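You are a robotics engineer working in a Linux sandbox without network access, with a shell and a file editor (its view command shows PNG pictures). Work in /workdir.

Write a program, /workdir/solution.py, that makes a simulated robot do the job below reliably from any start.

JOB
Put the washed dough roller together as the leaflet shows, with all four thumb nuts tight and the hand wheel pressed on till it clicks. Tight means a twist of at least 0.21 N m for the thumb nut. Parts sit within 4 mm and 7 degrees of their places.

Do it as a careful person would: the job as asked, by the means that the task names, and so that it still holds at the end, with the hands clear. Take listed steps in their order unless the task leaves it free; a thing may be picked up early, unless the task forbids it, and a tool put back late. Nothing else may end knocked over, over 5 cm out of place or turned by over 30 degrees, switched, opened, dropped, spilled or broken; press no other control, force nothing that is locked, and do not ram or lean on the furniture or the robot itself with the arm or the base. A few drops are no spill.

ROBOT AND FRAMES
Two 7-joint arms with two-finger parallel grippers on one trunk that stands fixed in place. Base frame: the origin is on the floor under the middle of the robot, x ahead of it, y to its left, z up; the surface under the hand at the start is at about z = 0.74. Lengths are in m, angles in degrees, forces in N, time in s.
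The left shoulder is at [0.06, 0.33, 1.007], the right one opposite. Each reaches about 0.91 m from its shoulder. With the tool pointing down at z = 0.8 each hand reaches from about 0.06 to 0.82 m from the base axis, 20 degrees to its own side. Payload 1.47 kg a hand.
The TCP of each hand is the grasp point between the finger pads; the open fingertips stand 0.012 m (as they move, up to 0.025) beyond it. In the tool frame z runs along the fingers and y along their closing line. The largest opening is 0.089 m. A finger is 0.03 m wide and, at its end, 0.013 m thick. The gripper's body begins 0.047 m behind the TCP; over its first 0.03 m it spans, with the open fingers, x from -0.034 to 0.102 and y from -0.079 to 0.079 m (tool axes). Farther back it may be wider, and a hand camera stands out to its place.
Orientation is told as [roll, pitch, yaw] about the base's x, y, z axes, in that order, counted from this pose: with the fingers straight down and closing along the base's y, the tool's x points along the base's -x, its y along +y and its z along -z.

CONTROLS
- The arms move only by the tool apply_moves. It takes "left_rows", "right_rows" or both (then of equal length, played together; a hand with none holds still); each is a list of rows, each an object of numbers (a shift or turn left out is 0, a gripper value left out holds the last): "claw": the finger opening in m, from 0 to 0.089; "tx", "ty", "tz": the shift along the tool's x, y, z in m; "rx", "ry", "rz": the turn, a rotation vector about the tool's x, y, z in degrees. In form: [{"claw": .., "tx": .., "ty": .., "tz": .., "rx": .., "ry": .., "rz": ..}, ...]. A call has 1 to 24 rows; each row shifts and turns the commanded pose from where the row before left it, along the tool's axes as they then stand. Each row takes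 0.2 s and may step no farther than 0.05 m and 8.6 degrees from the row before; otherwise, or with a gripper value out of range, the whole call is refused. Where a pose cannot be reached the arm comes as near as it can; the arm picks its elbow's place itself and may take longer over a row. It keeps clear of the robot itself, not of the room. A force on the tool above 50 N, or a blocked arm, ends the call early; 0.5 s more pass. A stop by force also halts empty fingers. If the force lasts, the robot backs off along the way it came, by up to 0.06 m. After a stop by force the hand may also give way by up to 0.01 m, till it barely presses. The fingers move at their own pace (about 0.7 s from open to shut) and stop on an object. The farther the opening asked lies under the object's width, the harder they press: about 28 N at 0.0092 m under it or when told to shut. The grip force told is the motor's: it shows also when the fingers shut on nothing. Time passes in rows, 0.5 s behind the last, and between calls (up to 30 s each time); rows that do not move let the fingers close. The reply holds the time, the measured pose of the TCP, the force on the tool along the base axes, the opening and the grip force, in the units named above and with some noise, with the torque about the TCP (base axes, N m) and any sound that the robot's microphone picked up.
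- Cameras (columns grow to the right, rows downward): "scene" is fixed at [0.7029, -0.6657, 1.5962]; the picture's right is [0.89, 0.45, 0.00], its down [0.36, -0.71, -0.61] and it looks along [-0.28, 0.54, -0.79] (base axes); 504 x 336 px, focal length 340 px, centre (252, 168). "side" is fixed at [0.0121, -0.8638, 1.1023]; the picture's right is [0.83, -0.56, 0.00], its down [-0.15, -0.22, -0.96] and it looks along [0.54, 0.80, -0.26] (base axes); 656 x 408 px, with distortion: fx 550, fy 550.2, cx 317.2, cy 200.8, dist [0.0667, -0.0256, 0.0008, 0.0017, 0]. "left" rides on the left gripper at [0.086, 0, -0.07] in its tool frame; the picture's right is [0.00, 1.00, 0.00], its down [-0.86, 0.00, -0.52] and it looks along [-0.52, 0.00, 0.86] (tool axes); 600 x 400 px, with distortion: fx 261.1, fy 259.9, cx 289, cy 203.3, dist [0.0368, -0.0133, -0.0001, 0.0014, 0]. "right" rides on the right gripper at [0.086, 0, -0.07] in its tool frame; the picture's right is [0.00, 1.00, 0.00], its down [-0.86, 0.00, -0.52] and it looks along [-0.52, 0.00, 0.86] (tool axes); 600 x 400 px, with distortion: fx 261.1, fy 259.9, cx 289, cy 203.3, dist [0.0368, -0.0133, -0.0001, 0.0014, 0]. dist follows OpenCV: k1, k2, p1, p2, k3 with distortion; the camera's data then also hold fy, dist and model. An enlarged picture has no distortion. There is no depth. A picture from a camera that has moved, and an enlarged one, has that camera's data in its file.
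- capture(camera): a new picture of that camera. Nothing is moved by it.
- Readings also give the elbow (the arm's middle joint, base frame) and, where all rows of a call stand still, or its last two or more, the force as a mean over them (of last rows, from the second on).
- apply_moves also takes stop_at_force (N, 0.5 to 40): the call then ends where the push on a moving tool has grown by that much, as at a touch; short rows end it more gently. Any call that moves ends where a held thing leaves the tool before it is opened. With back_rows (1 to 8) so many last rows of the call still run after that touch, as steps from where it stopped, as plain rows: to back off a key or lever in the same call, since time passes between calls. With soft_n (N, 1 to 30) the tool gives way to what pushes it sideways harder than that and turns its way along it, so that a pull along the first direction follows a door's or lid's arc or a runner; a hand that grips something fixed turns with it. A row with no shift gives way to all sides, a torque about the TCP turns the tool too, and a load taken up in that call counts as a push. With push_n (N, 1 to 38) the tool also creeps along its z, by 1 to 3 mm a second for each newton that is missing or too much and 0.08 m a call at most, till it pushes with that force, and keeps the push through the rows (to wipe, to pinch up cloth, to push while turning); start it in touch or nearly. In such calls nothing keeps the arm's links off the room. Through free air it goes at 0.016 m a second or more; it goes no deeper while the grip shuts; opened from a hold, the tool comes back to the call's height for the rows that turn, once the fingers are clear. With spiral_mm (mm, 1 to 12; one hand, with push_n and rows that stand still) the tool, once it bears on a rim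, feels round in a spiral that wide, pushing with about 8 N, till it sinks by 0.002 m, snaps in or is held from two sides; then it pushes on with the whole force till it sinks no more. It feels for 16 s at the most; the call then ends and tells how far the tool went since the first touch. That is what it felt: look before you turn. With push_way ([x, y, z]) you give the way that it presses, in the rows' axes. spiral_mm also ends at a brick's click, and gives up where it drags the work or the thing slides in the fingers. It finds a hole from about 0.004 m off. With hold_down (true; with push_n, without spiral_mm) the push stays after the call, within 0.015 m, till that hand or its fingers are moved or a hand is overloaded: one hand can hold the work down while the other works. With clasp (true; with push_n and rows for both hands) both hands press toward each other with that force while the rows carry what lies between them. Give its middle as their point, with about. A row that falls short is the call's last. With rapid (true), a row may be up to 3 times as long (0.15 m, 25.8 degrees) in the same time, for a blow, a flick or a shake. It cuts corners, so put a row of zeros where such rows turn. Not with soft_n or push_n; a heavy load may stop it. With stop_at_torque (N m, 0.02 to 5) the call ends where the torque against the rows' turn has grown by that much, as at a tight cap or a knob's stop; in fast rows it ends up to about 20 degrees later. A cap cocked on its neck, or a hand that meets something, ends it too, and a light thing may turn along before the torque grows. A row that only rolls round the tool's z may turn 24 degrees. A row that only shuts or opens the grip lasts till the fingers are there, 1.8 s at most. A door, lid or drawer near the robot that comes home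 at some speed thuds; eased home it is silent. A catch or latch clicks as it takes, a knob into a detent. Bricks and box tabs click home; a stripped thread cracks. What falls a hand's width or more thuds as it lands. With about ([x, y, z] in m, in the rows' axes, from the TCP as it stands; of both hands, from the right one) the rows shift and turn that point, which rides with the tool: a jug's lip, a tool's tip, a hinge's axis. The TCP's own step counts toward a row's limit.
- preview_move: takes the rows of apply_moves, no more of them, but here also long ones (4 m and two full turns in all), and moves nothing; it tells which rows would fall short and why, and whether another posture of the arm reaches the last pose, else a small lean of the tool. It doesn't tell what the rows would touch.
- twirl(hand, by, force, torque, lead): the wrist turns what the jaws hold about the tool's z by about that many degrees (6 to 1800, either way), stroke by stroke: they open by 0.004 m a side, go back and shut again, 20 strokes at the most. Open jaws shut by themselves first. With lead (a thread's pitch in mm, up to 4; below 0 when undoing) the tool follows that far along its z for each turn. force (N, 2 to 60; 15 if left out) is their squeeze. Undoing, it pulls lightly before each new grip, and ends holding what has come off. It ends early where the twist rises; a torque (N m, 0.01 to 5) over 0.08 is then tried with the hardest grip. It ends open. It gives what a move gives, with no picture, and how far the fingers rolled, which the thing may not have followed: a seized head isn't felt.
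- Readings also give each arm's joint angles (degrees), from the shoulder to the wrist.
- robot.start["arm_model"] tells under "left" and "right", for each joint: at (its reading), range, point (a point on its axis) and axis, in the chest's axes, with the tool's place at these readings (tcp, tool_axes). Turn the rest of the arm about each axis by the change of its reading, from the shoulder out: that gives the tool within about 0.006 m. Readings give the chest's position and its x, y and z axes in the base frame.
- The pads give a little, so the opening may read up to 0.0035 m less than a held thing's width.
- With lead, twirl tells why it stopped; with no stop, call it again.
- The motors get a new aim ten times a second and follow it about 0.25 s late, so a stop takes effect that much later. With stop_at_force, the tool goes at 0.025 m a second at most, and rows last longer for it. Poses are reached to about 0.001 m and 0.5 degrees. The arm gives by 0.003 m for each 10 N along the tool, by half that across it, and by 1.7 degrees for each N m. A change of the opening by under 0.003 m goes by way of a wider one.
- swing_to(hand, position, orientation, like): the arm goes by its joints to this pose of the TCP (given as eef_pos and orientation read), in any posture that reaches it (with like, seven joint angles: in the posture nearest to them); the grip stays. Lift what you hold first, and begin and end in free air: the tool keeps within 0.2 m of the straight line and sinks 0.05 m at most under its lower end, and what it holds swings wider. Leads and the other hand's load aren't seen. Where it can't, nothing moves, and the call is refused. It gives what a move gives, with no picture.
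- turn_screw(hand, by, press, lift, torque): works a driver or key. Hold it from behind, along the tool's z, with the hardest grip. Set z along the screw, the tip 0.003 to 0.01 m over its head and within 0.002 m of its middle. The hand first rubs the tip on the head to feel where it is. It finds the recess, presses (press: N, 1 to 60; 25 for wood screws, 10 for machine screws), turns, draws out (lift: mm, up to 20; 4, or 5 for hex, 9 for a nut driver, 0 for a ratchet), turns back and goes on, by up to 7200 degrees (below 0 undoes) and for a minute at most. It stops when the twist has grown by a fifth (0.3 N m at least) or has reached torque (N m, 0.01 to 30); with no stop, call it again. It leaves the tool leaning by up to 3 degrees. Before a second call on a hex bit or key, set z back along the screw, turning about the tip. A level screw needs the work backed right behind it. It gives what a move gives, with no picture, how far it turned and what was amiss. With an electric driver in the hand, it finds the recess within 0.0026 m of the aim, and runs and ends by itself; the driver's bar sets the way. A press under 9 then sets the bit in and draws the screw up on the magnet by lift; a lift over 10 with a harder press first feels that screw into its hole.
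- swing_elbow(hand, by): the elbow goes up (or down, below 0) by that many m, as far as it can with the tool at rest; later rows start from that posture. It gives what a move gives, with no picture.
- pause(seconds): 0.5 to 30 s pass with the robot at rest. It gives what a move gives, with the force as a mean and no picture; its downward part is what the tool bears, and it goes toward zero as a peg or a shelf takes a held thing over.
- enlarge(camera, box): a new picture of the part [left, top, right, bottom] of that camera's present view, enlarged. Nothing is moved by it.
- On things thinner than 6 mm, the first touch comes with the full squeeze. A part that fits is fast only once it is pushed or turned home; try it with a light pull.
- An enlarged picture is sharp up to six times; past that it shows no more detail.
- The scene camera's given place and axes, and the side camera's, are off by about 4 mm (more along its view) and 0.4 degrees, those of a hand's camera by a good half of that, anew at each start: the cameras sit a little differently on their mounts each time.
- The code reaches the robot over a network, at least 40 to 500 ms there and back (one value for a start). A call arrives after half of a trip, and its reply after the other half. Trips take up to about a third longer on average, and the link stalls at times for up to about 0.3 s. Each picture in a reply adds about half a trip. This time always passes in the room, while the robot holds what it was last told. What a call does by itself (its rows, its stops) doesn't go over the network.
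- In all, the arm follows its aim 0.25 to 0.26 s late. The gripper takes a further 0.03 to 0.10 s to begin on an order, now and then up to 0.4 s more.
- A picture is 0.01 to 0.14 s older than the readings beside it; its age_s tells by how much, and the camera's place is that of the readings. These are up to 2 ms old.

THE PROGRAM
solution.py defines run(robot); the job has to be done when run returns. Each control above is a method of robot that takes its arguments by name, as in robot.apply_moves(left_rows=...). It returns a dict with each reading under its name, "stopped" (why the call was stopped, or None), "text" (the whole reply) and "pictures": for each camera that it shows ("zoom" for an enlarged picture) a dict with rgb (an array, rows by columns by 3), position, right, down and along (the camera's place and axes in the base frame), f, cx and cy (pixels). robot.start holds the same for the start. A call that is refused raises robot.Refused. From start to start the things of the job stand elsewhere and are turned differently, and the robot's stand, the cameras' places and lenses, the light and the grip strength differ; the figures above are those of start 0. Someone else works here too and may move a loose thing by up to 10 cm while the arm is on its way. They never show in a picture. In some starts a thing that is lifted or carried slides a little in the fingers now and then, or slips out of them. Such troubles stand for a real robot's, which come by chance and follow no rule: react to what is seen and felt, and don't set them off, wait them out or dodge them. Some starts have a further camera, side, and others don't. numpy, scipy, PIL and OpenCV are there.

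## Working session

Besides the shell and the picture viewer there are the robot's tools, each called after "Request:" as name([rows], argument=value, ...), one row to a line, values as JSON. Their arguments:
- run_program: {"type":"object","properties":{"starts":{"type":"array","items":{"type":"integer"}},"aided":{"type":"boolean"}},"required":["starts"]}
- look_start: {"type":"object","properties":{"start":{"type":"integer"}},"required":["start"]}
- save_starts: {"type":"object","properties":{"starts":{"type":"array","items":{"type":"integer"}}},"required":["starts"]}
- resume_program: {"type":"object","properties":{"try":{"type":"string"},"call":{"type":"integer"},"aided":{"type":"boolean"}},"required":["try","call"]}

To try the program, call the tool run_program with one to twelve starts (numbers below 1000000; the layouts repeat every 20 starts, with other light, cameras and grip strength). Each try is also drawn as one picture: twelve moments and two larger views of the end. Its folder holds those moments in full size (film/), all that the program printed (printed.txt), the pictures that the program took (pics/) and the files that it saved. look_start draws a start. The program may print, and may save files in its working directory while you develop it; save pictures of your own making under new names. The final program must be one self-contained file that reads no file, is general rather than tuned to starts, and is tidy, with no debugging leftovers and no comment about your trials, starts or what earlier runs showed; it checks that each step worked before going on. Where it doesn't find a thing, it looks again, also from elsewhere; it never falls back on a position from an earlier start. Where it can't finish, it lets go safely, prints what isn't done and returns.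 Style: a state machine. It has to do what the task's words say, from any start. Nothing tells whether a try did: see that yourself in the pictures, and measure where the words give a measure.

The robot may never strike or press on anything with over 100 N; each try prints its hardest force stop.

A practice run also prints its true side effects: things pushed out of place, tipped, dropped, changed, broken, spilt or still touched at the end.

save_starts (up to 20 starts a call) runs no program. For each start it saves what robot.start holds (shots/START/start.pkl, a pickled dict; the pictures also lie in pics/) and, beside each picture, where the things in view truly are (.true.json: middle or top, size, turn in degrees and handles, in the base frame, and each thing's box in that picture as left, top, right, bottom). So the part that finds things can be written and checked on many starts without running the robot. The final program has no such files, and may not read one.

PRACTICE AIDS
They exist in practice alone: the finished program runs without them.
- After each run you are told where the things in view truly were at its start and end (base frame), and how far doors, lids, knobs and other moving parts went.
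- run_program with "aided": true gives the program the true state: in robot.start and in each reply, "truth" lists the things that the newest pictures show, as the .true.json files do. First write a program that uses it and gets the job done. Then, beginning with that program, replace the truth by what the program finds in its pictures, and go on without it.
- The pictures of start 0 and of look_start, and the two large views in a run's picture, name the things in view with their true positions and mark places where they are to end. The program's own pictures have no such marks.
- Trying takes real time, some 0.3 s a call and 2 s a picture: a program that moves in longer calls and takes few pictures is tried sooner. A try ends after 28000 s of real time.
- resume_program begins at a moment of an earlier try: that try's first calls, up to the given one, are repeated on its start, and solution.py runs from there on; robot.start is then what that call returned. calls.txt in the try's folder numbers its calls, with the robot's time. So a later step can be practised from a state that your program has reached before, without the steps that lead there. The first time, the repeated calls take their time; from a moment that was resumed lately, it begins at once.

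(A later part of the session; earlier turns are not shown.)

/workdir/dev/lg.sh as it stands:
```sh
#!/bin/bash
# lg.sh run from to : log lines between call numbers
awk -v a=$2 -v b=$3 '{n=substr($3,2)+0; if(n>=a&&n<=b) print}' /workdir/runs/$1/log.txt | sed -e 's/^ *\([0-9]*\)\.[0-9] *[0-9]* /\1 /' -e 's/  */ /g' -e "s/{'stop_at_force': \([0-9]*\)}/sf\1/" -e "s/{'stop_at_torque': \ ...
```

View /workdir/runs/018_start0/film.png

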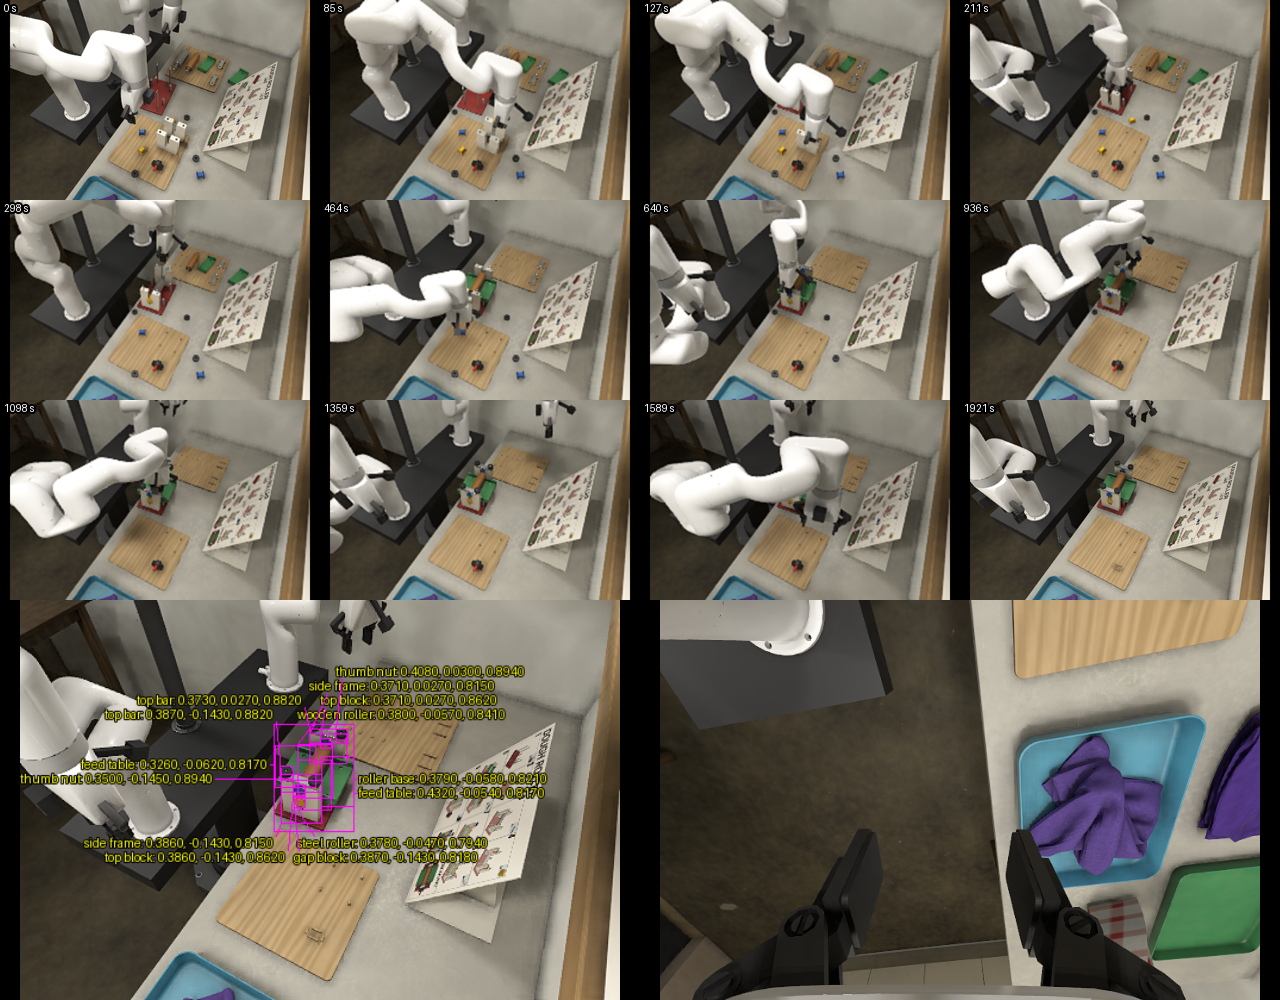

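```bash
cd /workdir && W=230 dev/lg.sh 018_start0 500 516; echo ...; W=260 dev/lg.sh 018_start0 690 702 | grep -v "^[0-9]* #[0-9]* [A-Z]"; echo ...;  dev/lg.sh 018_start0 728 737; echo ...; dev/lg.sh 018_start0 768 814
```

```text
1170 #500 r 11r p[513. -329.3 986.8] o[0. 0.1 171.9] F[0.2 -0.3 -0.3] T[-0.01, -0.01, -0.03] w44.1 e[20.3 -57.6 109.5] the left forearm leant on something, up to 16 N hardest press of base, trunk or arm so far: 40 N stops so far: 
1172 #502 r 7r p[583.6 -426.7 967.3] o[0.2 0. 132.5] F[0.3 -0.3 -0.1] T[0.0, 0.03, -0.02] w44.1 e[20.2 -57. 110. ] hardest press of base, trunk or arm so far: 40 N stops so far: 2 
1172 #503 orient hand wheel v[94, 95] sup 0.65 n 402 d[2.2 1.4 0.2] z[-0. -0.1 10. ] err [-0.3 0.5 0.1] yaw 2.0 tilt 0.9/90 0.9s
1172 #503 PLAN hand wheel
1172 #504 preview right hand would fall short: row 6, 7 (row 6: the arm would meet the other arm; short by 0.007 m and 2.0 degrees; another posture of the arm reaches the last pose)
1172 #506 plan right cost 2.7 grip p[11. 0. 11.1] z[-0.2 0. -1. ] w0.052 open 0.070 pick 0.5 goal [115.5 0. 54. ] 2.0s
1172 #506 PICK hand wheel
1181 #507 r 21r p[562.2 -415. 842.3] o[-0.7 10.2 -90.4] F[-0. -0.2 -0.2] T[0.0, 0.02, 0.02] w70.1 e[18. -60.2 98.4] the left forearm leant on something, up to 5 N hardest press of base, trunk or arm so far: 40 N stops so far: 2 
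1181 #508 fit pick hand wheel v[96, 94, 95] sup 0.64 n 602 d[-0.1 0. -0.4] r[-0.2 -0.1 -0.1] err [-0.4 0.5 -0.3] yaw 1.9 tilt 0.8/90
1181 #508 fit pick hand wheel v[96] sup 0.70 n 200 d[0. -0.1 -0.3] r[-0.5 -0.2 0. ] err [-0.4 0.4 -0.5] yaw 1.9 tilt 0.7/90
1185 #509 r 8r sf5 p[561.3 -415.4 793.3] o[-0.7 10.3 -90.4] F[-0.2 -0.1 -0.2] T[0.01, 0.0, -0.02] w70.1 e[16.9 -60.4 97.4] hardest press of base, trunk or arm so far: 40 N stops so far: 2 
1187 #510 r 5r sf5 p[561.5 -414.3 786. ] o[-0.9 9.6 -89.9] F[-0.3 -0.1 0.2] T[0.01, -0.01, 0.0] w70.1 e[17.2 -60.4 97.2] hardest press of base, trunk or arm so far: 40 N stops so far: 2 
1188 #511 r 3r p[560.6 -415.6 785.6] o[-0.7 10. -90.2] F[-0.1 -0. -0.4] T[-0.02, 0.0, 0.03] w70.1 e[16.8 -60.7 97.1] hardest press of base, trunk or arm so far: 40 N stops so far: 2 
1190 #512 r 1r p[560.6 -415.6 785.6] o[-0.8 10. -90.2] F[-0.1 -0.1 -0.1] T[0.0, -0.03, -0.02] w51.6 e[16.8 -60.7 97.1] hardest press of base, trunk or arm so far: 40 N stops so far: 2 
1192 #513 r 6r p[560.6 -415.4 810.4] o[-0.8 9.9 -90.2] F[0.1 -0.1 -0.6] T[0.02, -0.05, 0.0] w51.6 e[16.8 -60.6 98.4] hardest press of base, trunk or arm so far: 40 N stops so far: 2 
1192 #513 CARRY hand wheel
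1198 #514 r 24r p[390.6 31.2 966.8] o[2.5 6.8 118. ] F[-0.5 -0.5 -0.4] T[0.0, 0.0, 0.01] w51.6 e[24.4 -34.3 124. ] hardest press of base, trunk or arm so far: 40 N stops so far: 2 
1200 #515 r 6r p[373.7 81.4 966.6] o[0.8 9.3 100.2] F[-1. -0.5 -0.6] T[0.0, -0.02, -0.01] w51.6 e[28. -29.8 120.3] right hand out of reach, approached as far as the arm can: row 3 (row 3: joint 1 at its end (1 is at the shoulder);
1200 #515 TROUBLE carry Trouble('the right hand did not get there (out of reach)')
1200 #515 SET_DOWN hand wheel
1207 #516 r 24r p[561.2 -415.4 900.2] o[-0.7 10.1 -90.1] F[0.7 -1.2 -0.8] T[0.02, 0.02, -0.01] w51.6 e[19.6 -59.5 98.9] the left forearm leant on something, up to 14 N hardest press of base, trunk or arm so far: 40 N stops so far:
...
1605 #691 l 7r p[267. 185.3 1086.7] o[-4.3 -4.3 89.2] F[0.4 0.2 -0.8] T[0.03, -0.01, -0.03] w88.8 e[11.4 54.6 120.3] the left forearm leant on something, up to 45 N hardest press of base, trunk or arm so far: 68 N stops so far: 19 stopped in row 2 (left hand):
1610 #692 r 21r p[601.6 -129.1 1042.5] o[0.1 -12. -50.2] F[0. -0.2 0.1] T[0.01, 0.02, 0.02] w88.8 e[16.8 -23.8 126.9] hardest press of base, trunk or arm so far: 68 N stops so far: 19 
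1614 #694 r 15r p[250.8 -500.7 1079.7] o[0. 0.2 -99.6] F[-0.3 -0.3 0.1] T[0.01, 0.03, 0.01] w88.8 e[-14.2 -45.3 118.7] hardest press of base, trunk or arm so far: 68 N stops so far: 19 
1617 #695 l 11r p[607. 234.6 1048.6] o[-0.1 -8.1 80.2] F[0.6 0.8 -0.2] T[0.01, 0.0, -0.02] w88.8 e[25.3 43. 121.3] hardest press of base, trunk or arm so far: 68 N stops so far: 19 
1620 #697 l 11r p[491.1 288.3 1054.3] o[-5.3 1.5 119.7] F[0.9 1.2 0.7] T[-0.02, 0.08, 0.03] w88.8 e[12. 51.7 123.1] the left forearm leant on something, up to 87 N hardest press of base, trunk or arm so far: 86 N stops so far: 20 stopped in row 7 (left hand): 
1622 #698 l 6r p[491. 287.8 1063.9] o[-5.3 1.4 119.6] F[0. -0.2 -0.2] T[0.0, -0.01, 0.0] w88.8 e[11.9 51.3 123.1] hardest press of base, trunk or arm so far: 86 N stops so far: 20 
1624 #699 l 5r p[487. 292.2 1064.2] o[-5. 1.3 117.8] F[-0.4 0.8 -0.4] T[0.02, 0.02, -0.03] w88.8 e[11.2 51. 123.9] the left forearm leant on something, up to 30 N hardest press of base, trunk or arm so far: 86 N stops so far: 21 stopped in row 2 (left hand): t
1626 #700 l 6r p[486.7 292.3 1074.4] o[-5. 1.3 117.8] F[0. -0.2 -0. ] T[0.03, -0.02, -0.02] w88.8 e[11.1 50.7 123.6] hardest press of base, trunk or arm so far: 86 N stops so far: 21 
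1628 #701 l 6r p[492.4 290.8 1068.5] o[-2.5 3.3 107.8] F[-0.4 0.6 -1.6] T[-0.08, -0.03, -0.02] w88.8 e[12.3 51.6 122.9] the left forearm leant on something, up to 53 N hardest press of base, trunk or arm so far: 86 N stops so far: 22 stopped in row 3 (left han
1630 #702 l 6r p[492.4 291.7 1078. ] o[-2.4 3.3 107.8] F[-0.2 -0.3 0.2] T[0.03, 0.0, 0.01] w88.8 e[12.1 51.8 123.2] the left forearm leant on something, up to 39 N hardest press of base, trunk or arm so far: 86 N stops so far: 22 
...
1689 #728 fit pick hand wheel v[147, 145, 146] sup 0.67 n 598 d[0.1 -0. 0.1] r[-0.3 0.1 -0.1] err [0.2 0.2 -0.8] yaw -0.2 tilt 9.0/90
1689 #728 fit pick hand wheel v[147] sup 0.71 n 202 d[0.2 -0.2 0.1] r[-0.7 -0.2 -0. ] err [0.4 -0. -0.8] yaw -0.2 tilt 8.8/90
1693 #729 r 8r sf5 p[557.7 -407.8 796.9] o[6. 10. -88.9] F[0.1 -0.1 -0.1] T[0.01, -0.03, 0.04] w69.6 e[20.5 -36.6 126.6] hardest press of base, trunk or arm so far: 86 N stops so far: 23 
1695 #730 r 6r sf5 p[556.8 -410.4 789.4] o[6.4 10.3 -89.3] F[0.1 0. -0.1] T[0.02, -0.02, 0.05] w69.6 e[20.4 -36.6 126.5] hardest press of base, trunk or arm so far: 86 N stops so far: 23 
1696 #731 r 3r p[557.4 -409.1 788.5] o[6. 9.8 -89. ] F[0.2 -0.1 0.1] T[-0.01, -0.01, -0.02] w69.6 e[20.7 -36.7 126.5] hardest press of base, trunk or arm so far: 86 N stops so far: 23 
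1698 #732 r 1r p[557.7 -409.2 788.8] o[6.1 9.8 -89. ] F[0.3 -0.1 0.2] T[-0.02, 0.01, -0.04] w51.8 e[20.7 -36.7 126.5] hardest press of base, trunk or arm so far: 86 N stops so far: 23 
1700 #733 r 6r p[558.5 -408.9 814.1] o[6.1 9.8 -89. ] F[0.1 -0.2 -0.6] T[0.02, -0.02, -0.02] w51.8 e[19.7 -36.6 127.2] hardest press of base, trunk or arm so far: 86 N stops so far: 23 
1700 #733 CARRY hand wheel
1706 #734 r 24r p[385.3 28.5 965.9] o[-10. 12.3 115.5] F[0.3 -0.2 -1.6] T[-0.02, -0.01, -0.02] w51.8 e[9.9 -29. 129.9] hardest press of base, trunk or arm so far: 86 N stops so far: 23 
1707 #735 r 6r p[362.6 88.3 965.7] o[-14.8 10.1 94.3] F[-1.2 -0.4 -0.2] T[0.0, 0.0, 0.0] w51.8 e[16.4 -27.3 127.9] right hand out of reach, approached as far as the arm can: row 3 (row 3: the arm woul
1707 #736 fit measure hand wheel v[148] sup 0.64 n 192 d[0.1 0.5 0. ] r[-1.1 0. -0.4] err [-0.4 -0.3 -1. ] yaw 2.5 tilt 29.5/92
1707 #736 fit measure hand wheel v[148] sup 0.65 n 192 d[0. 0.5 0.1] r[-1.2 0.5 -0.4] err [-0.5 -0.3 -1. ] yaw 2.5 tilt 29.0/92
1707 #736 fit measure base v[148] sup 0.36 n 42 d[0. 0.2 0. ] r[0. 0. -0.1] err [-2.4 2.1 -0.7] yaw -0.2 tilt 0.0/0
1707 #736 TROUBLE carry Trouble('the hand wheel cannot be brought home in this grip')
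1707 #736 SET_DOWN hand wheel
1716 #737 r 24r p[556.2 -408.7 936. ] o[6. 9. -89.3] F[-0.9 0.6 -0.3] T[0.01, 0.04, -0.01] w51.8 e[13.6 -34.4 129.2] hardest press of base, trunk or arm so far: 86 N stops so far: 23 
...
1786 #768 orient hand wheel v[158, 159] sup 0.70 n 395 d[-1.2 -2.6 -0.1] z[-8.5 -0.6 5.3] err [0.5 0.2 -0.2] yaw -6.3 tilt 58.2/148 7.5s
1786 #768 PLAN hand wheel
1786 #769 plan right cost 7.0 grip p[-2.2 0. 14.4] z[0.3 0. -0.9] w0.052 open 0.070 pick 1.4 goal ('RELAY', array([562.4, -60. , 765.9])) 43.6s
1786 #769 PICK hand wheel
1821 #770 r 17r p[564.7 -429.9 835.3] o[-4.1 38. -85.6] F[-0.1 -0.1 -0.3] T[-0.02, -0.01, 0.0] w70.3 e[24.4 -43.1 122.3] hardest press of base, trunk or arm so far: 86 N stops so far: 23 
1821 #771 fit pick hand wheel v[160, 158, 159] sup 0.69 n 584 d[-0. 0. -0.1] r[0.1 -0.3 -0.4] err [0.4 0.2 -0.3] yaw -6.2 tilt 58.2/148
1821 #771 fit pick hand wheel v[160] sup 0.68 n 190 d[-0.2 0. -0.3] r[0.2 -0.2 -0.1] err [0.3 0.2 -0.6] yaw -6.0 tilt 58.4/148
1825 #772 r 8r sf5 p[562.3 -430. 786.6] o[-4.1 38. -86.1] F[0.1 -0.1 -0.1] T[0.0, 0.0, 0.0] w70.3 e[25.6 -43.9 120.5] hardest press of base, trunk or arm so far: 86 N stops so far: 23 
1826 #773 r 5r sf5 p[562.5 -430.1 779.7] o[-3.5 38.2 -85.8] F[0.1 0.1 0. ] T[0.01, -0.01, -0.02] w70.3 e[25.7 -43.7 120.2] hardest press of base, trunk or arm so far: 86 N stops so far: 23 
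1828 #774 r 1r p[562.5 -430.1 779.8] o[-3.5 38.2 -85.7] F[0.1 -0.2 -0.2] T[0.01, -0.02, 0.0] w52.0 e[25.7 -43.7 120.2] hardest press of base, trunk or arm so far: 86 N stops so far: 23 
1830 #775 r 6r p[562.4 -430.1 804.1] o[-3.5 38.2 -85.7] F[-0.1 0. -0.6] T[-0.01, -0.03, 0.02] w52.0 e[25.1 -43.4 121.1] hardest press of base, trunk or arm so far: 86 N stops so far: 23 
1830 #775 SET_DOWN hand wheel
1834 #776 r 16r p[564. -59.1 835.2] o[0.1 -20.2 -179.9] F[-0. 0.7 -0. ] T[0.02, 0.01, 0.01] w52.0 e[27.6 -22.6 118.7] hardest press of base, trunk or arm so far: 86 N stops so far: 23 
1837 #777 r 7r sf3 p[565.4 -60.5 791.2] o[-0.2 -19.9 -179.9] F[-0.1 0. -0.7] T[0.01, 0.0, 0.01] w52.0 e[28.4 -22.4 117.6] hardest press of base, trunk or arm so far: 86 N stops so far: 23 
1840 #778 r 14r sf3 p[565.3 -60.4 780.2] o[-0.2 -19.8 -179.9] F[0.6 0.3 0.5] T[0.0, 0.03, 0.0] w52.0 e[28.5 -22.2 116.6] hardest press of base, trunk or arm so far: 86 N stops so far: 23 stopped in ro
1841 #779 r 1r p[565.3 -60.4 780.1] o[-0.2 -19.8 -179.9] F[-0.1 0.2 0.2] T[0.01, 0.01, 0.04] w60.8 e[28.5 -22.2 116.6] hardest press of base, trunk or arm so far: 86 N stops so far: 23 
1843 #780 r 6r p[565.5 -60.2 800.3] o[-0.2 -19.8 -179.9] F[0.1 -0.1 0.6] T[0.03, 0.02, -0.02] w60.8 e[27.8 -22.2 117.7] hardest press of base, trunk or arm so far: 86 N stops so far: 23 
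1844 #781 r 3r p[565.9 -61.3 825.9] o[-0.2 -19.8 -179.9] F[-0.4 -0.2 0.5] T[0.01, 0.0, 0.01] w60.8 e[27.6 -22.6 118.2] hardest press of base, trunk or arm so far: 86 N stops so far: 23 
1844 #781 CHOOSE hand wheel
1847 #782 r 7r p[515.1 -47.4 983.6] o[0.3 -0.3 168. ] F[-0.1 0. 0.5] T[-0.01, 0.01, -0.03] w60.8 e[15.4 -26.4 128.2] hardest press of base, trunk or arm so far: 86 N stops so far: 23 
1850 #784 r 8r p[457.6 24.2 953.8] o[0.2 0. -151.8] F[-0.3 0.3 -0. ] T[-0.01, -0.01, 0.01] w60.8 e[14.9 -25.8 128.3] hardest press of base, trunk or arm so far: 86 N stops so far: 23 
1850 #785 orient hand wheel v[161, 162] sup 0.68 n 395 d[0.3 3.9 0.7] z[0.1 1.5 9.9] err [-0. 0.4 0.2] yaw 0.4 tilt 8.7/90 1.0s
1850 #785 PLAN hand wheel
1857 #786 r 17r p[247.7 -501. 1079.6] o[0.2 0.1 -100. ] F[-0.5 -0.6 -0. ] T[-0.01, 0.01, 0.0] w60.8 e[-14.6 -45.4 118.4] hardest press of base, trunk or arm so far: 86 N stops so far: 23 
1857 #787 plan left cost 1.9 grip p[11. 0. 11.1] z[-0.2 0. -1. ] w0.052 open 0.070 pick 0.6 goal [115.5 0. 54. ] 2.1s
1857 #787 PICK hand wheel
1862 #788 l 19r p[552.4 -63.2 832.3] o[-6.3 9.7 179.4] F[0.2 -0.3 -0.7] T[-0.03, 0.0, 0.0] w70.0 e[18.1 13.9 119.9] hardest press of base, trunk or arm so far: 86 N stops so far: 23 
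1862 #789 fit pick hand wheel v[163, 161, 162] sup 0.66 n 595 d[-0. -0.1 -0. ] r[0.1 -0. 0. ] err [-0. 0.4 0.2] yaw 0.4 tilt 8.6/90
1862 #789 fit pick hand wheel v[163] sup 0.66 n 200 d[-0.3 -0.2 -0.5] r[-0.5 0. 0.1] err [-0.3 0.2 -0.3] yaw 0.5 tilt 9.1/90
1866 #790 l 8r sf5 p[552.7 -58.9 785. ] o[-6.7 9.5 179.3] F[0.3 0. 0.4] T[0.03, -0.02, -0.01] w70.0 e[19.2 12.9 118.5] hardest press of base, trunk or arm so far: 86 N stops so far: 23 
1868 #791 l 6r sf5 p[552.8 -59.1 776.9] o[-6.4 9.7 179.1] F[0.1 0.1 -0. ] T[0.0, -0.02, -0.03] w70.0 e[18.8 12.4 117.9] hardest press of base, trunk or arm so far: 86 N stops so far: 23 
1869 #792 l 3r p[552.4 -58.4 777.3] o[-6.4 9.7 179.1] F[-0.1 -0.3 0. ] T[-0.01, 0.01, 0.04] w70.0 e[18.9 12.3 118.3] hardest press of base, trunk or arm so far: 86 N stops so far: 23 
1871 #793 l 1r p[552.4 -58.4 777.1] o[-6.4 9.7 179.1] F[-0. -0.1 0. ] T[0.02, 0.0, -0.02] w51.6 e[18.9 12.3 118.3] hardest press of base, trunk or arm so far: 86 N stops so far: 23 
1873 #794 l 6r p[552.7 -57.9 802.7] o[-6.4 9.7 179.1] F[0.2 0.3 -0.2] T[0.0, -0.04, -0.04] w51.6 e[18.6 13.2 119.2] hardest press of base, trunk or arm so far: 86 N stops so far: 23 
1873 #794 CARRY hand wheel
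1878 #795 l 19r p[363.1 96. 954. ] o[0.3 10.1 95.8] F[-0.2 -0.2 -0.5] T[0.04, 0.01, -0.03] w51.6 e[6. 42.2 129. ] hardest press of base, trunk or arm so far: 86 N stops so far: 23 
1878 #796 fit measure hand wheel v[164] sup 0.68 n 191 d[0.2 -0.1 -0.1] r[0.1 0.2 -0.1] err [0.7 0.4 -0.7] yaw -1.3 tilt 15.4/90
1878 #796 fit measure hand wheel v[164] sup 0.68 n 194 d[0.2 -0.1 -0.1] r[0. 0.6 0. ] err [0.6 0.4 -0.7] yaw -1.2 tilt 15.8/90
1878 #796 fit measure base v[164] sup 0.41 n 50 d[2.2 0.2 0. ] r[0. 0. 0.5] err [0.8 -1.1 -0.6] yaw 1.1 tilt 0.0/0
1878 #796 INSERT hand wheel
1886 #797 l 18r sf5 p[363.2 92. 803.8] o[-0.2 10. 95.8] F[0.2 -0.2 -0.7] T[-0.01, -0.03, 0.0] w51.6 e[10. 31. 130.1] hardest press of base, trunk or arm so far: 86 N stops so far: 23 
1887 #798 l 3r p[364.3 92.5 804.7] o[-0.2 10. 96.3] F[-0.4 -0.2 -0.1] T[0.02, -0.01, 0.02] w51.6 e[10.2 30.9 129.8] hardest press of base, trunk or arm so far: 86 N stops so far: 23 
1889 #799 l 3r p[363.6 91.2 804.6] o[-0.2 10. 96.3] F[0. 0.1 -0.2] T[0.0, -0.03, -0.04] w51.6 e[10.3 30.8 130.3] hardest press of base, trunk or arm so far: 86 N stops so far: 23 
1892 #800 l 12r sf5 p[365.8 71.6 805.1] o[-0.2 9.9 95.8] F[1.1 1.5 0.4] T[0.02, -0.01, 0.05] w51.6 e[10. 28.7 129.9] hardest press of base, trunk or arm so far: 86 N stops so far: 23 
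1892 #800 PRESS hand wheel
1893 #801 l 3r p[366.1 70.6 805.2] o[-0.2 9.9 95.7] F[2.2 1.8 -0.1] T[0.04, -0.04, -0.09] w51.6 e[10. 28.8 129.7] heard: snap hardest press of base, trunk or arm so far: 86 N stops so far: 23 KEY hear
1893 #801 RELEASE hand wheel
1895 #802 l 1r p[365.2 71. 805.2] o[0.1 10.6 95.8] F[0.6 0.4 0. ] T[-0.01, 0.01, 0.0] w61.0 e[10.2 29. 130.1] hardest press of base, trunk or arm so far: 86 N stops so far: 23 
1897 #803 l 6r p[365.1 71.1 825.2] o[0. 10.6 95.8] F[0.4 0. 0.2] T[-0.01, -0.03, -0.01] w61.0 e[9.9 31.8 130.3] hardest press of base, trunk or arm so far: 86 N stops so far: 23 
1898 #804 l 6r p[364.3 69.4 942.8] o[0.1 10.3 95.8] F[-0.5 -0.2 0.4] T[0.0, 0.03, -0.01] w61.0 e[7.3 39.8 129.5] hardest press of base, trunk or arm so far: 86 N stops so far: 23 
1898 #804 CHECK hand wheel
1901 #805 l 8r p[370.2 136.6 1005.1] o[-0.2 0. 138.3] F[-0.4 -0.2 0.2] T[0.0, 0.01, -0.01] w61.0 e[4.5 41. 129.2] hardest press of base, trunk or arm so far: 86 N stops so far: 23 
1905 #807 l 13r p[290.4 165.5 981.9] o[-0.3 0. 58.5] F[-0. 0.2 0.1] T[0.01, -0.01, 0.0] w61.0 e[4.5 51.5 123.8] hardest press of base, trunk or arm so far: 86 N stops so far: 23 
1905 #808 fit check hand wheel v[165, 166] sup 0.55 n 386 d[0.1 3.8 0.4] r[0.8 -2.9 -0.6] err [-0.1 -0.2 -0.2] yaw 0.5 tilt 3.0/90
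1912 #809 l 22r p[309.3 165.6 960.4] o[-0.1 -0.3 -141.9] F[0.2 -0. 0. ] T[0.0, 0.0, -0.01] w61.0 e[1.2 46.8 126.9] hardest press of base, trunk or arm so far: 86 N stops so far: 23 
1915 #811 l 7r p[396.4 176.3 958.7] o[-0.1 0.3 178.5] F[0.3 -0.1 -0.2] T[-0.01, -0.02, -0.01] w61.0 e[6.4 43.4 128.9] hardest press of base, trunk or arm so far: 86 N stops so far: 23 
1915 #812 fit check hand wheel v[165, 166, 167, 168] sup 0.51 n 759 d[0.2 3.6 0.5] r[0.5 -3.7 -0.8] err [-0. -0.3 -0.1] yaw 0.3 tilt 3.7/90
1915 #812 TROUBLE check Trouble('the hand wheel is not in its seat')
1915 #812 RECOVER hand wheel
1918 #813 l 6r p[396.9 176.4 1010.9] o[-0.1 0.3 178.5] F[0.1 0. 0.3] T[-0.02, 0.0, 0.02] w61.0 e[6.4 43.9 128.4] hardest press of base, trunk or arm so far: 86 N stops so far: 23 
1918 #813 FINISH hand wheel
1921 #814 l 12r p[351.8 231.1 1030.3] o[-0.6 0.1 154.5] F[0.5 0.4 -0.1] T[-0.01, 0.02, 0.01] w61.0 e[2.4 50.2 124.8] the left forearm leant on something, up to 47 N hardest press of base, trunk or arm
1921 #814 TROUBLE finish Trouble('the left hand did not get there (stopped in row 5 (left hand): the arm was blocked (forearm on something outside); the commanded pose is now the measured one)')
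```

```bash
cd /workdir && sed -i 's/| cut -c1/| sed -e "s\/hardest press.*stops so far: [0-9]*\/\/" | cut -c1/' dev/lg.sh; W=170 dev/lg.sh 018_start19 400 423; echo ....; W=170 dev/lg.sh 018_start19 450 508 | grep -v "^[0-9]* #[0-9]* [A-Z]"
```

```text
837 #400 fit measure thumb nut v[80] sup 0.72 n 74 d[0. 0. 0.] r[-0. 0. -0.] err [-3.4 -5.7 -3.5] yaw -28.2 tilt 0.4/2
837 #400 fit measure thumb nut v[80] sup 0.71 n 74 d[0. 0. 0.] r[-0.1 -0. -0. ] err [-3.3 -5.7 -3.5] yaw -28.2 tilt 0.4/2
837 #400 fit measure base v[80] sup 0.63 n 48 d[-0.2 0.2 0. ] r[0. 0. 0.1] err [-0.1 -0.4 -0.4] yaw 0.1 tilt 0.0/0
840 #401 r 4r sf5 p[396.7 73.8 939.7] o[-0.3 -16.4 -123.1] F[0. 0. -0.] T[0.02, -0.03, -0.08] w29.3 e[12.1 -15. 123.6] 
841 #402 r 3r p[397.2 74.9 940.5] o[-0.2 -16.8 -122.8] F[-0.3 0. -0.2] T[-0.02, -0.02, 0.01] w29.3 e[12.3 -14.6 123.1] 
842 #403 r 3r p[396.8 73.4 940.7] o[-0.2 -16.8 -122.8] F[0. -0. -0.2] T[0.02, 0.0, -0.01] w29.3 e[12.1 -14.7 123.4] 
844 #404 r 3r p[396.8 73.5 940.7] o[-0.2 -16.8 -122.8] F[0.1 0. -0.1] T[-0.04, 0.0, 0.0] w29.3 e[12.1 -14.7 123.4] 
845 #405 r 3r p[396.8 73.5 940.7] o[-0.2 -16.8 -122.8] F[0.2 -0.3 -0.1] T[0.0, -0.02, 0.01] w29.3 e[12.1 -14.7 123.4] 
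847 #406 r 11r sf5 p[395.8 73.5 933.1] o[-0.2 -16.8 -122.8] F[-1.3 -0.5 0.1] T[0.01, 0.0, -0.01] w29.3 e[12.1 -14.6 123.2] stopped in row 7 (right hand): the force on the
849 #407 r 4r p[397.4 73.6 945.7] o[-0.2 -16.8 -122.8] F[0. -0.2 -0.1] T[0.02, -0.02, 0.02] w29.3 e[12.4 -14.6 123.2] 
849 #408 fit measure thumb nut v[81] sup 0.73 n 74 d[-0. -0. -0.] r[-0. 0. -0.] err [-3. -5.7 -3.5] yaw -28.9 tilt 0.1/2
849 #408 fit measure thumb nut v[81] sup 0.73 n 74 d[-0.1 -0.1 -0.1] r[-0.1 0. -0. ] err [-3. -5.8 -3.6] yaw -28.9 tilt 0.1/2
849 #408 fit measure base v[81] sup 0.66 n 47 d[0.2 -0.2 -0. ] r[0. 0. -0.] err [0.1 -0.5 -0.5] yaw 0.0 tilt 0.0/0
852 #409 r 4r sf5 p[396.3 69.2 939.8] o[-0.6 -16.5 -123.1] F[-0.1 0.1 -0.3] T[0.01, -0.02, 0.03] w29.3 e[12. -15.1 123.7] 
853 #410 r 3r p[396.8 70.1 939.8] o[-0.2 -16.8 -122.8] F[0.5 0.1 -0.1] T[0.01, 0.01, -0.01] w29.3 e[12. -15. 123.9] 
855 #411 r 10r sf5 p[396.7 70.4 933.1] o[-0.2 -16.8 -122.8] F[0.3 -0.2 1. ] T[0.03, 0.02, 0.02] w29.3 e[12.2 -15.1 123.4] stopped in row 6 (right hand): the force on the 
857 #412 r 4r p[397.3 70.7 946. ] o[-0.6 -16.6 -122.6] F[0.2 -0.2 -0.1] T[0.02, 0.03, 0.02] w29.3 e[12.2 -15.4 123.6] 
857 #413 fit measure thumb nut v[82] sup 0.73 n 74 d[0. 0. 0.] r[0. -0. 0.] err [-3.1 -5.5 -4.2] yaw -28.8 tilt 0.3/2
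857 #413 fit measure thumb nut v[82] sup 0.73 n 74 d[0.1 0. 0. ] r[0. -0.1 -0. ] err [-3. -5.5 -4.2] yaw -28.8 tilt 0.3/2
857 #413 fit measure base v[82] sup 0.64 n 51 d[-0.1 0.1 -0. ] r[0. 0. 0.] err [-0.1 -0.5 -0.5] yaw 0.1 tilt 0.0/0
859 #414 r 4r sf5 p[398. 73.7 940.3] o[-0.2 -16.9 -123.3] F[0.1 -0.1 0.1] T[0.03, 0.04, 0.0] w29.3 e[12.3 -14.9 123.7] 
861 #415 r 3r p[399.7 74.5 940.3] o[-0.2 -16.9 -122.8] F[-0.1 0. -0. ] T[-0.01, 0.01, 0.02] w29.3 e[12.3 -14.7 123.1] 
863 #416 r 10r sf5 p[401. 75.1 928.4] o[-0.6 -16.7 -122.6] F[-0.2 -0.1 0.7] T[-0.01, 0.03, 0.01] w29.3 e[12.8 -14.4 123.2] stopped in row 9 (right hand): the force on the
863 #416 TIGHTEN thumb nut
865 #417 r 1r p[401. 75.1 928.4] o[-0.6 -16.7 -122.6] F[-0.1 0.2 0.2] T[0.0, 0.01, 0.06] w39.2 e[12.8 -14.4 123.2] 
867 #418 r 6r p[401.5 75.4 948.5] o[-0.6 -16.6 -122.6] F[-0.2 -0.4 0.2] T[-0.02, 0.03, 0.02] w39.2 e[12.6 -14.6 123.2] heard: thud KEY heard
868 #419 r 3r p[401.3 75.4 958.2] o[-0.6 -16.6 -122.7] F[-0. 0. -0.] T[0.03, 0.02, 0.01] w39.2 e[12.9 -15.2 123.7] 
873 #420 r 18r p[391.4 61.8 952.4] o[0.1 0.3 -0.1] F[0.1 0.3 0.2] T[0.02, 0.06, 0.0] w44.4 e[11.3 -24.7 128.9] 
875 #421 r 6r sf5 p[389.5 63.2 920. ] o[0.2 -0.2 -0.1] F[0.2 0. 0. ] T[0.01, 0.01, -0.01] w44.4 e[11.3 -23.5 128.6] 
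879 #422 r 13r st0.12 p[390.2 62.9 920.8] o[-0.4 -0.1 76.5] F[-0.1 -0.1 -0.6] T[0.02, -0.01, -0.03] w25.2 e[6.5 -19.3 127.4] 
879 #422 TROUBLE tighten Trouble('the nut is not on its rod')
879 #422 RECOVER thumb nut
882 #423 r 10r p[391.7 62.9 1009.4] o[-0.3 -0.1 76.7] F[-0.1 -0.4 -0. ] T[0.03, 0.0, -0.05] w25.2 e[7.4 -22.5 128.3] 
882 #423 SURVEY thumb nut
....
947 #450 r 13r p[269.7 -293.4 826.3] o[-3.3 27.7 -96.2] F[0.1 0.1 -0.6] T[0.01, -0.04, -0.04] w48.0 e[-12.2 -51.2 115.8] 
947 #451 fit pick thumb nut v[94, 92, 93] sup 0.54 n 260 d[0.1 0. -0.3] r[0.3 -0.1 1. ] err -
947 #451 fit pick thumb nut v[94] sup 0.66 n 87 d[0.1 -0.1 -0.7] r[0.2 0.1 0.4] err -
951 #452 r 8r sf5 p[265.2 -294.5 784.2] o[-2.9 27.9 -95. ] F[0.4 0.1 0.1] T[0.0, 0.0, -0.03] w48.0 e[-8.6 -51.8 118.3] 
953 #453 r 7r sf5 p[267.2 -293.9 770.9] o[-3.2 28.4 -94.6] F[-0.3 0.2 0.1] T[0.02, -0.03, 0.01] w48.0 e[-6.4 -52.3 119.4] 
954 #454 r 3r p[266.5 -293.5 772.2] o[-3. 27.9 -95. ] F[-0.3 -0. -0.2] T[0.01, 0.0, 0.0] w48.0 e[-6.9 -51.8 119.3] 
956 #455 r 1r p[266.5 -293.5 772.1] o[-3. 27.9 -95. ] F[-0.1 -0.1 0.1] T[-0.03, 0.04, 0.02] w30.2 e[-6.9 -51.8 119.3] 
958 #456 r 6r p[265.3 -294.6 798.2] o[-3. 27.9 -95. ] F[-0.3 -0.2 -0.1] T[-0.01, 0.02, 0.0] w30.2 e[-10.6 -51.2 117.1] 
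962 #457 r 17r p[397.2 69.9 942.6] o[-0.3 -20. -122.9] F[0.5 0.2 -0.4] T[0.01, 0.0, 0.0] w30.2 e[14.8 -16.1 124. ] 
962 #458 fit measure thumb nut v[95] sup 0.65 n 86 d[-0.9 -1.6 -0.7] r[-2.3 1.5 0. ] err -
962 #458 fit measure thumb nut v[95] sup 0.70 n 86 d[-2.1 -3.6 -1.7] r[-3.8 2.3 0.1] err -
962 #458 fit measure base v[95] sup 0.64 n 44 d[-0. -0.2 -0. ] r[0. 0. -0.1] err [0.1 -0.5 -0.5] yaw -0.2 tilt 0.0/0
964 #459 r 4r sf5 p[395. 68.8 936.7] o[0.2 -17.5 -123.5] F[-0.2 0.1 -0.2] T[-0.03, 0.02, 0.02] w30.2 e[14.2 -16.9 124.4] 
966 #460 r 3r p[394.7 69.8 936.7] o[-0.2 -17.2 -123.4] F[-0.1 0.1 -0.2] T[-0.01, 0.02, -0.01] w30.2 e[14.2 -16.9 124.4] 
967 #461 r 3r p[394.6 69.8 935.8] o[-0.2 -17.2 -122.9] F[-0.1 -0.3 -0.2] T[-0.01, 0.02, -0.02] w30.2 e[14.2 -16.9 124.4] 
969 #462 r 10r sf5 p[394.3 69.2 928. ] o[0.2 -17.6 -123.5] F[-0.7 -0.8 -1.7] T[-0.01, 0.03, 0.02] w30.2 e[14.1 -16.9 124.4] stopped in row 6 (right hand): the force on th
971 #463 r 4r p[395.3 70.6 942. ] o[0.1 -16.8 -122.9] F[0.2 0.3 -0.1] T[0.01, -0.03, 0.0] w30.2 e[14.1 -17. 124.6] 
971 #464 fit measure thumb nut v[96] sup 0.70 n 86 d[-0.7 -1.1 -0.7] r[-0.7 0.4 0. ] err -
971 #464 fit measure thumb nut v[96] sup 0.72 n 86 d[-1.5 -2.6 -1.6] r[-1.5 0.7 0. ] err -
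971 #464 fit measure base v[96] sup 0.61 n 50 d[-0.1 0.1 -0. ] r[0. 0. 0.3] err [-0.1 -0.4 -0.5] yaw 0.1 tilt 0.0/0
974 #465 r 4r sf5 p[395.8 69.9 937.8] o[0.1 -16.8 -122.9] F[0.1 -0.2 -0.3] T[0.01, 0.01, -0.02] w30.2 e[14.2 -17.1 124.8] 
975 #466 r 3r p[395.5 70.1 937.6] o[-0.4 -16.5 -122.8] F[-0.1 -0.1 -0.1] T[0.02, 0.0, 0.05] w30.2 e[14.2 -17.2 124.7] 
976 #467 r 3r p[395.4 69.9 936.5] o[-0.4 -16.5 -122.8] F[0.1 -0.2 -0.2] T[0.0, -0.04, -0.01] w30.2 e[14.2 -17.2 124.7] 
978 #468 r 10r sf5 p[396.4 70.5 931.6] o[0.4 -16.4 -123.1] F[-0.6 -0.5 -0.1] T[0.01, -0.01, 0.0] w30.2 e[14.2 -17.5 124.5] stopped in row 6 (right hand): the force on the
980 #469 r 4r p[394.4 70. 943.3] o[-0.1 -16.2 -122.9] F[0.1 0.1 0.1] T[-0.01, -0.04, 0.01] w30.2 e[13.8 -17.3 125.1] 
980 #470 fit measure thumb nut v[97] sup 0.72 n 86 d[-0.4 -0.7 -0.4] r[-0.5 0.3 0. ] err -
980 #470 fit measure thumb nut v[97] sup 0.73 n 86 d[-0.9 -1.5 -0.9] r[-1. 0.4 0. ] err -
980 #470 fit measure base v[97] sup 0.61 n 48 d[0.2 -0.1 0. ] r[0. 0. 0.] err [0.1 -0.5 -0.5] yaw 0.1 tilt 0.0/0
983 #471 r 4r sf5 p[398.1 70.9 937.5] o[-0.1 -16.2 -122.9] F[0.4 -0.1 -0.4] T[-0.05, -0.03, -0.02] w30.2 e[14.2 -17.2 124.6] 
985 #472 r 10r sf5 p[397.2 70.4 931.6] o[-0.5 -15.9 -122.8] F[0.7 -0.1 1. ] T[0.0, -0.02, 0.0] w30.2 e[14. -17.3 124.7] stopped in row 6 (right hand): the force on the to
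986 #473 r 4r p[397.2 70.3 943.4] o[0.1 -16. -122.6] F[-0.1 0. -0.1] T[0.0, -0.01, -0.01] w30.2 e[13.9 -17.5 124.9] 
986 #474 fit measure thumb nut v[98] sup 0.73 n 86 d[-0.2 -0.4 -0.3] r[-0.3 0.2 0. ] err -
986 #474 fit measure thumb nut v[98] sup 0.73 n 86 d[-0.5 -0.9 -0.6] r[-0.6 0.2 0. ] err -
986 #474 fit measure base v[98] sup 0.65 n 50 d[-0.1 -0.1 -0. ] r[0. 0. -0.] err [-0. -0.5 -0.5] yaw 0.1 tilt 0.0/0
989 #475 r 4r sf5 p[394.9 70.5 938.1] o[0. -15.3 -123.2] F[0.1 0. -0.4] T[-0.02, -0.01, 0.0] w30.2 e[14. -17.8 124.7] 
990 #476 r 3r p[394. 69.9 938.2] o[0. -15.3 -122.7] F[-0.2 0.2 -0. ] T[0.04, -0.01, 0.04] w30.2 e[13.8 -17.9 125.4] 
991 #477 r 3r p[394.2 71.8 936.9] o[-0.3 -15.7 -122.6] F[0.2 -0.2 -0.2] T[-0.01, -0.02, 0.0] w30.2 e[14.1 -17.6 125. ] 
993 #478 r 3r p[394.2 71.8 938.2] o[-0.3 -15.7 -123.1] F[0. -0.2 -0.3] T[0.0, -0.01, 0.01] w30.2 e[14.3 -17.8 124.8] 
994 #479 r 3r p[394.3 70.5 937.3] o[-0.1 -15.5 -122.8] F[-0.1 -0.1 -0.3] T[0.02, 0.01, -0.03] w30.2 e[14.2 -17.8 125. ] 
996 #480 r 10r sf5 p[394.2 71.6 931.5] o[-0.1 -15.5 -122.8] F[0.5 0. -0.3] T[-0.01, -0.03, 0.02] w30.2 e[13.8 -17.7 124.9] stopped in row 6 (right hand): the force on the
998 #481 r 4r p[394.5 70.7 943.7] o[-0.1 -15.5 -122.8] F[-0.1 -0.1 -0.2] T[-0.02, -0.01, -0.01] w30.2 e[14. -18. 125.1] 
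998 #482 fit measure thumb nut v[99] sup 0.72 n 86 d[-0.1 -0.2 -0.1] r[-0.2 0.1 0. ] err -
998 #482 fit measure thumb nut v[99] sup 0.72 n 86 d[-0.3 -0.5 -0.3] r[-0.4 0.1 0. ] err -
998 #482 fit measure base v[99] sup 0.67 n 50 d[-0. -0.1 -0. ] r[0. 0. -0.] err [-0. -0.7 -0.5] yaw 0.1 tilt 0.0/0
1001 #483 r 4r sf5 p[395.3 72.6 939.6] o[-0.1 -15.5 -122.8] F[-0.1 0.2 -0.1] T[-0.01, 0.01, -0.01] w30.2 e[14.3 -17.7 125. ] 
1002 #484 r 3r p[396.5 72.9 937.3] o[-0.1 -15.5 -123.3] F[0.1 -0.2 -0.5] T[-0.01, 0.0, -0.04] w30.2 e[14. -17.6 124.7] 
1003 #485 r 3r p[396.5 72.6 937.5] o[-0.1 -15.5 -122.8] F[0. 0. -0.] T[-0.03, 0.02, -0.04] w30.2 e[14. -17.6 124.7] 
1005 #486 r 10r sf5 p[395.8 72.6 931.6] o[-0.5 -15.2 -122.7] F[-0.1 0.7 0.7] T[-0.02, 0.03, 0.0] w30.2 e[14.3 -17.7 124.7] stopped in row 6 (right hand): the force on the
1007 #487 r 4r p[396.3 71.3 943.7] o[-0.1 -15.6 -123.3] F[-0.1 -0.1 -0.3] T[0.0, 0.0, 0.04] w30.2 e[14.1 -17.7 125. ] 
1007 #488 fit measure thumb nut v[100] sup 0.72 n 86 d[-0. -0. 0.] r[-0.8 0.5 0. ] err -
1007 #488 fit measure thumb nut v[100] sup 0.72 n 85 d[-0.1 -0.2 -0.1] r[-1.1 0.6 0. ] err -
1007 #488 fit measure base v[100] sup 0.67 n 55 d[-0. 0.4 0. ] r[0. 0. -0.1] err [-0. -0.3 -0.5] yaw -0.0 tilt 0.0/0
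1010 #489 r 4r sf5 p[395. 68.7 938.5] o[0.1 -14.4 -122.9] F[-0.1 -0. -0.1] T[0.02, 0.03, -0.01] w30.2 e[13.9 -18.3 125.3] 
1011 #490 r 3r p[395.6 69.8 938.4] o[-0.3 -14.1 -122.8] F[0.5 -0.3 0.1] T[0.0, 0.04, -0.02] w30.2 e[14.1 -18.5 125.3] 
1013 #491 r 3r p[395.6 70.2 938. ] o[-0.2 -14.5 -123.2] F[0.1 -0.4 0. ] T[-0.01, 0.01, 0.02] w30.2 e[14. -17.8 125.2] 
1014 #492 r 3r p[396.1 69.2 938. ] o[-0.2 -14.5 -123.2] F[-0.2 0.1 -0.3] T[0.04, 0.02, -0.01] w30.2 e[14. -17.8 125.2] 
1016 #493 r 10r sf5 p[395.6 69.7 931.6] o[-0.2 -14.5 -122.7] F[0.4 -0.3 0.9] T[0.0, 0.01, 0.02] w30.2 e[13.9 -18.2 125.1] stopped in row 6 (right hand): the force on the 
1018 #494 r 4r p[395.6 68.1 944.5] o[-0.2 -14.6 -123.2] F[-0.1 0.4 -0.1] T[-0.02, 0.02, 0.02] w30.2 e[14. -18.5 125.6] 
1018 #495 fit measure thumb nut v[101] sup 0.72 n 86 d[-0. -0. 0.] r[-0.4 0.3 0. ] err -
1018 #495 fit measure thumb nut v[101] sup 0.71 n 86 d[-0.1 -0.1 -0. ] r[-0.6 0.4 0. ] err -
1018 #495 fit measure base v[101] sup 0.65 n 53 d[0.1 -0.1 -0. ] r[0. 0. -0.] err [0. -0.4 -0.5] yaw -0.1 tilt 0.0/0
1020 #496 r 4r sf5 p[398.7 72.9 937.6] o[-0.3 -13.9 -123.1] F[-0.1 0. -0.6] T[0.0, 0.03, 0.02] w30.2 e[14.2 -18.3 125.2] 
1022 #497 r 3r p[398.2 74. 937.5] o[-0.3 -13.9 -123.1] F[0.1 -0.2 -0.3] T[0.01, 0.0, 0.01] w30.2 e[13.9 -18.4 125.6] 
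1023 #498 r 3r p[397.2 73.1 938. ] o[-0.3 -13.9 -122.6] F[-0.1 0.4 -0.2] T[-0.02, -0.01, 0.01] w30.2 e[13.9 -18.3 125.1] 
1025 #499 r 3r p[398.4 73.3 939. ] o[-0.3 -13.9 -123.1] F[0.1 -0.2 -0.3] T[0.01, 0.02, 0.03] w30.2 e[13.9 -18.3 125.1] 
1026 #500 r 3r p[398.2 73.2 937.7] o[0.1 -14.2 -123.2] F[-0.2 0.2 -0.2] T[0.01, -0.02, 0.02] w30.2 e[14. -18.2 125.2] 
1029 #501 r 10r sf5 p[400.1 74.5 926.7] o[-0.3 -13.6 -123.2] F[2.3 2.9 2.9] T[0.05, -0.03, -0.01] w30.2 e[13.9 -18. 124.8] stopped in row 10 (right hand): the force on th
1030 #502 r 1r p[400.1 74.4 926.6] o[-0.3 -13.6 -123.2] F[0.2 0.1 0.3] T[0.03, 0.01, 0.0] w38.8 e[13.9 -18. 124.8] 
1032 #503 r 6r p[399.8 74.3 946.9] o[-0.3 -13.6 -123.2] F[-0.1 -0.2 -0.1] T[-0.04, 0.03, -0.03] w38.8 e[14.4 -18.2 125.1] heard: thud KEY heard
1034 #504 r 3r p[399.2 75. 955.9] o[-0.3 -13.6 -123.2] F[-0.2 0.1 -0. ] T[0.0, -0.02, -0.01] w38.8 e[14.1 -18.3 125.2] 
1038 #505 r 18r p[391.5 62.5 953.5] o[-0.1 0. 0. ] F[0.1 -0.1 -0.1] T[-0.01, 0.02, -0.01] w44.0 e[12.1 -25.1 128.7] 
1041 #506 r 6r sf5 p[389.8 62.1 923.5] o[-0.1 0. -0.1] F[-0.1 -0.2 -0. ] T[0.02, -0.01, 0.02] w44.0 e[12.4 -24.8 128.6] 
1045 #507 r 13r st0.12 p[391.3 62.3 921.1] o[0.1 -0.3 79.3] F[-1. 0.6 -0.2] T[0.0, 0.04, 0.02] w24.7 e[10.5 -22.9 128.3] 
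1047 #508 r 10r p[391.7 63.6 1010.6] o[0.1 -0.3 79.4] F[0.1 -0.1 0.1] T[0.01, 0.0, 0.0] w24.7 e[10.4 -25.1 129.5] 
```

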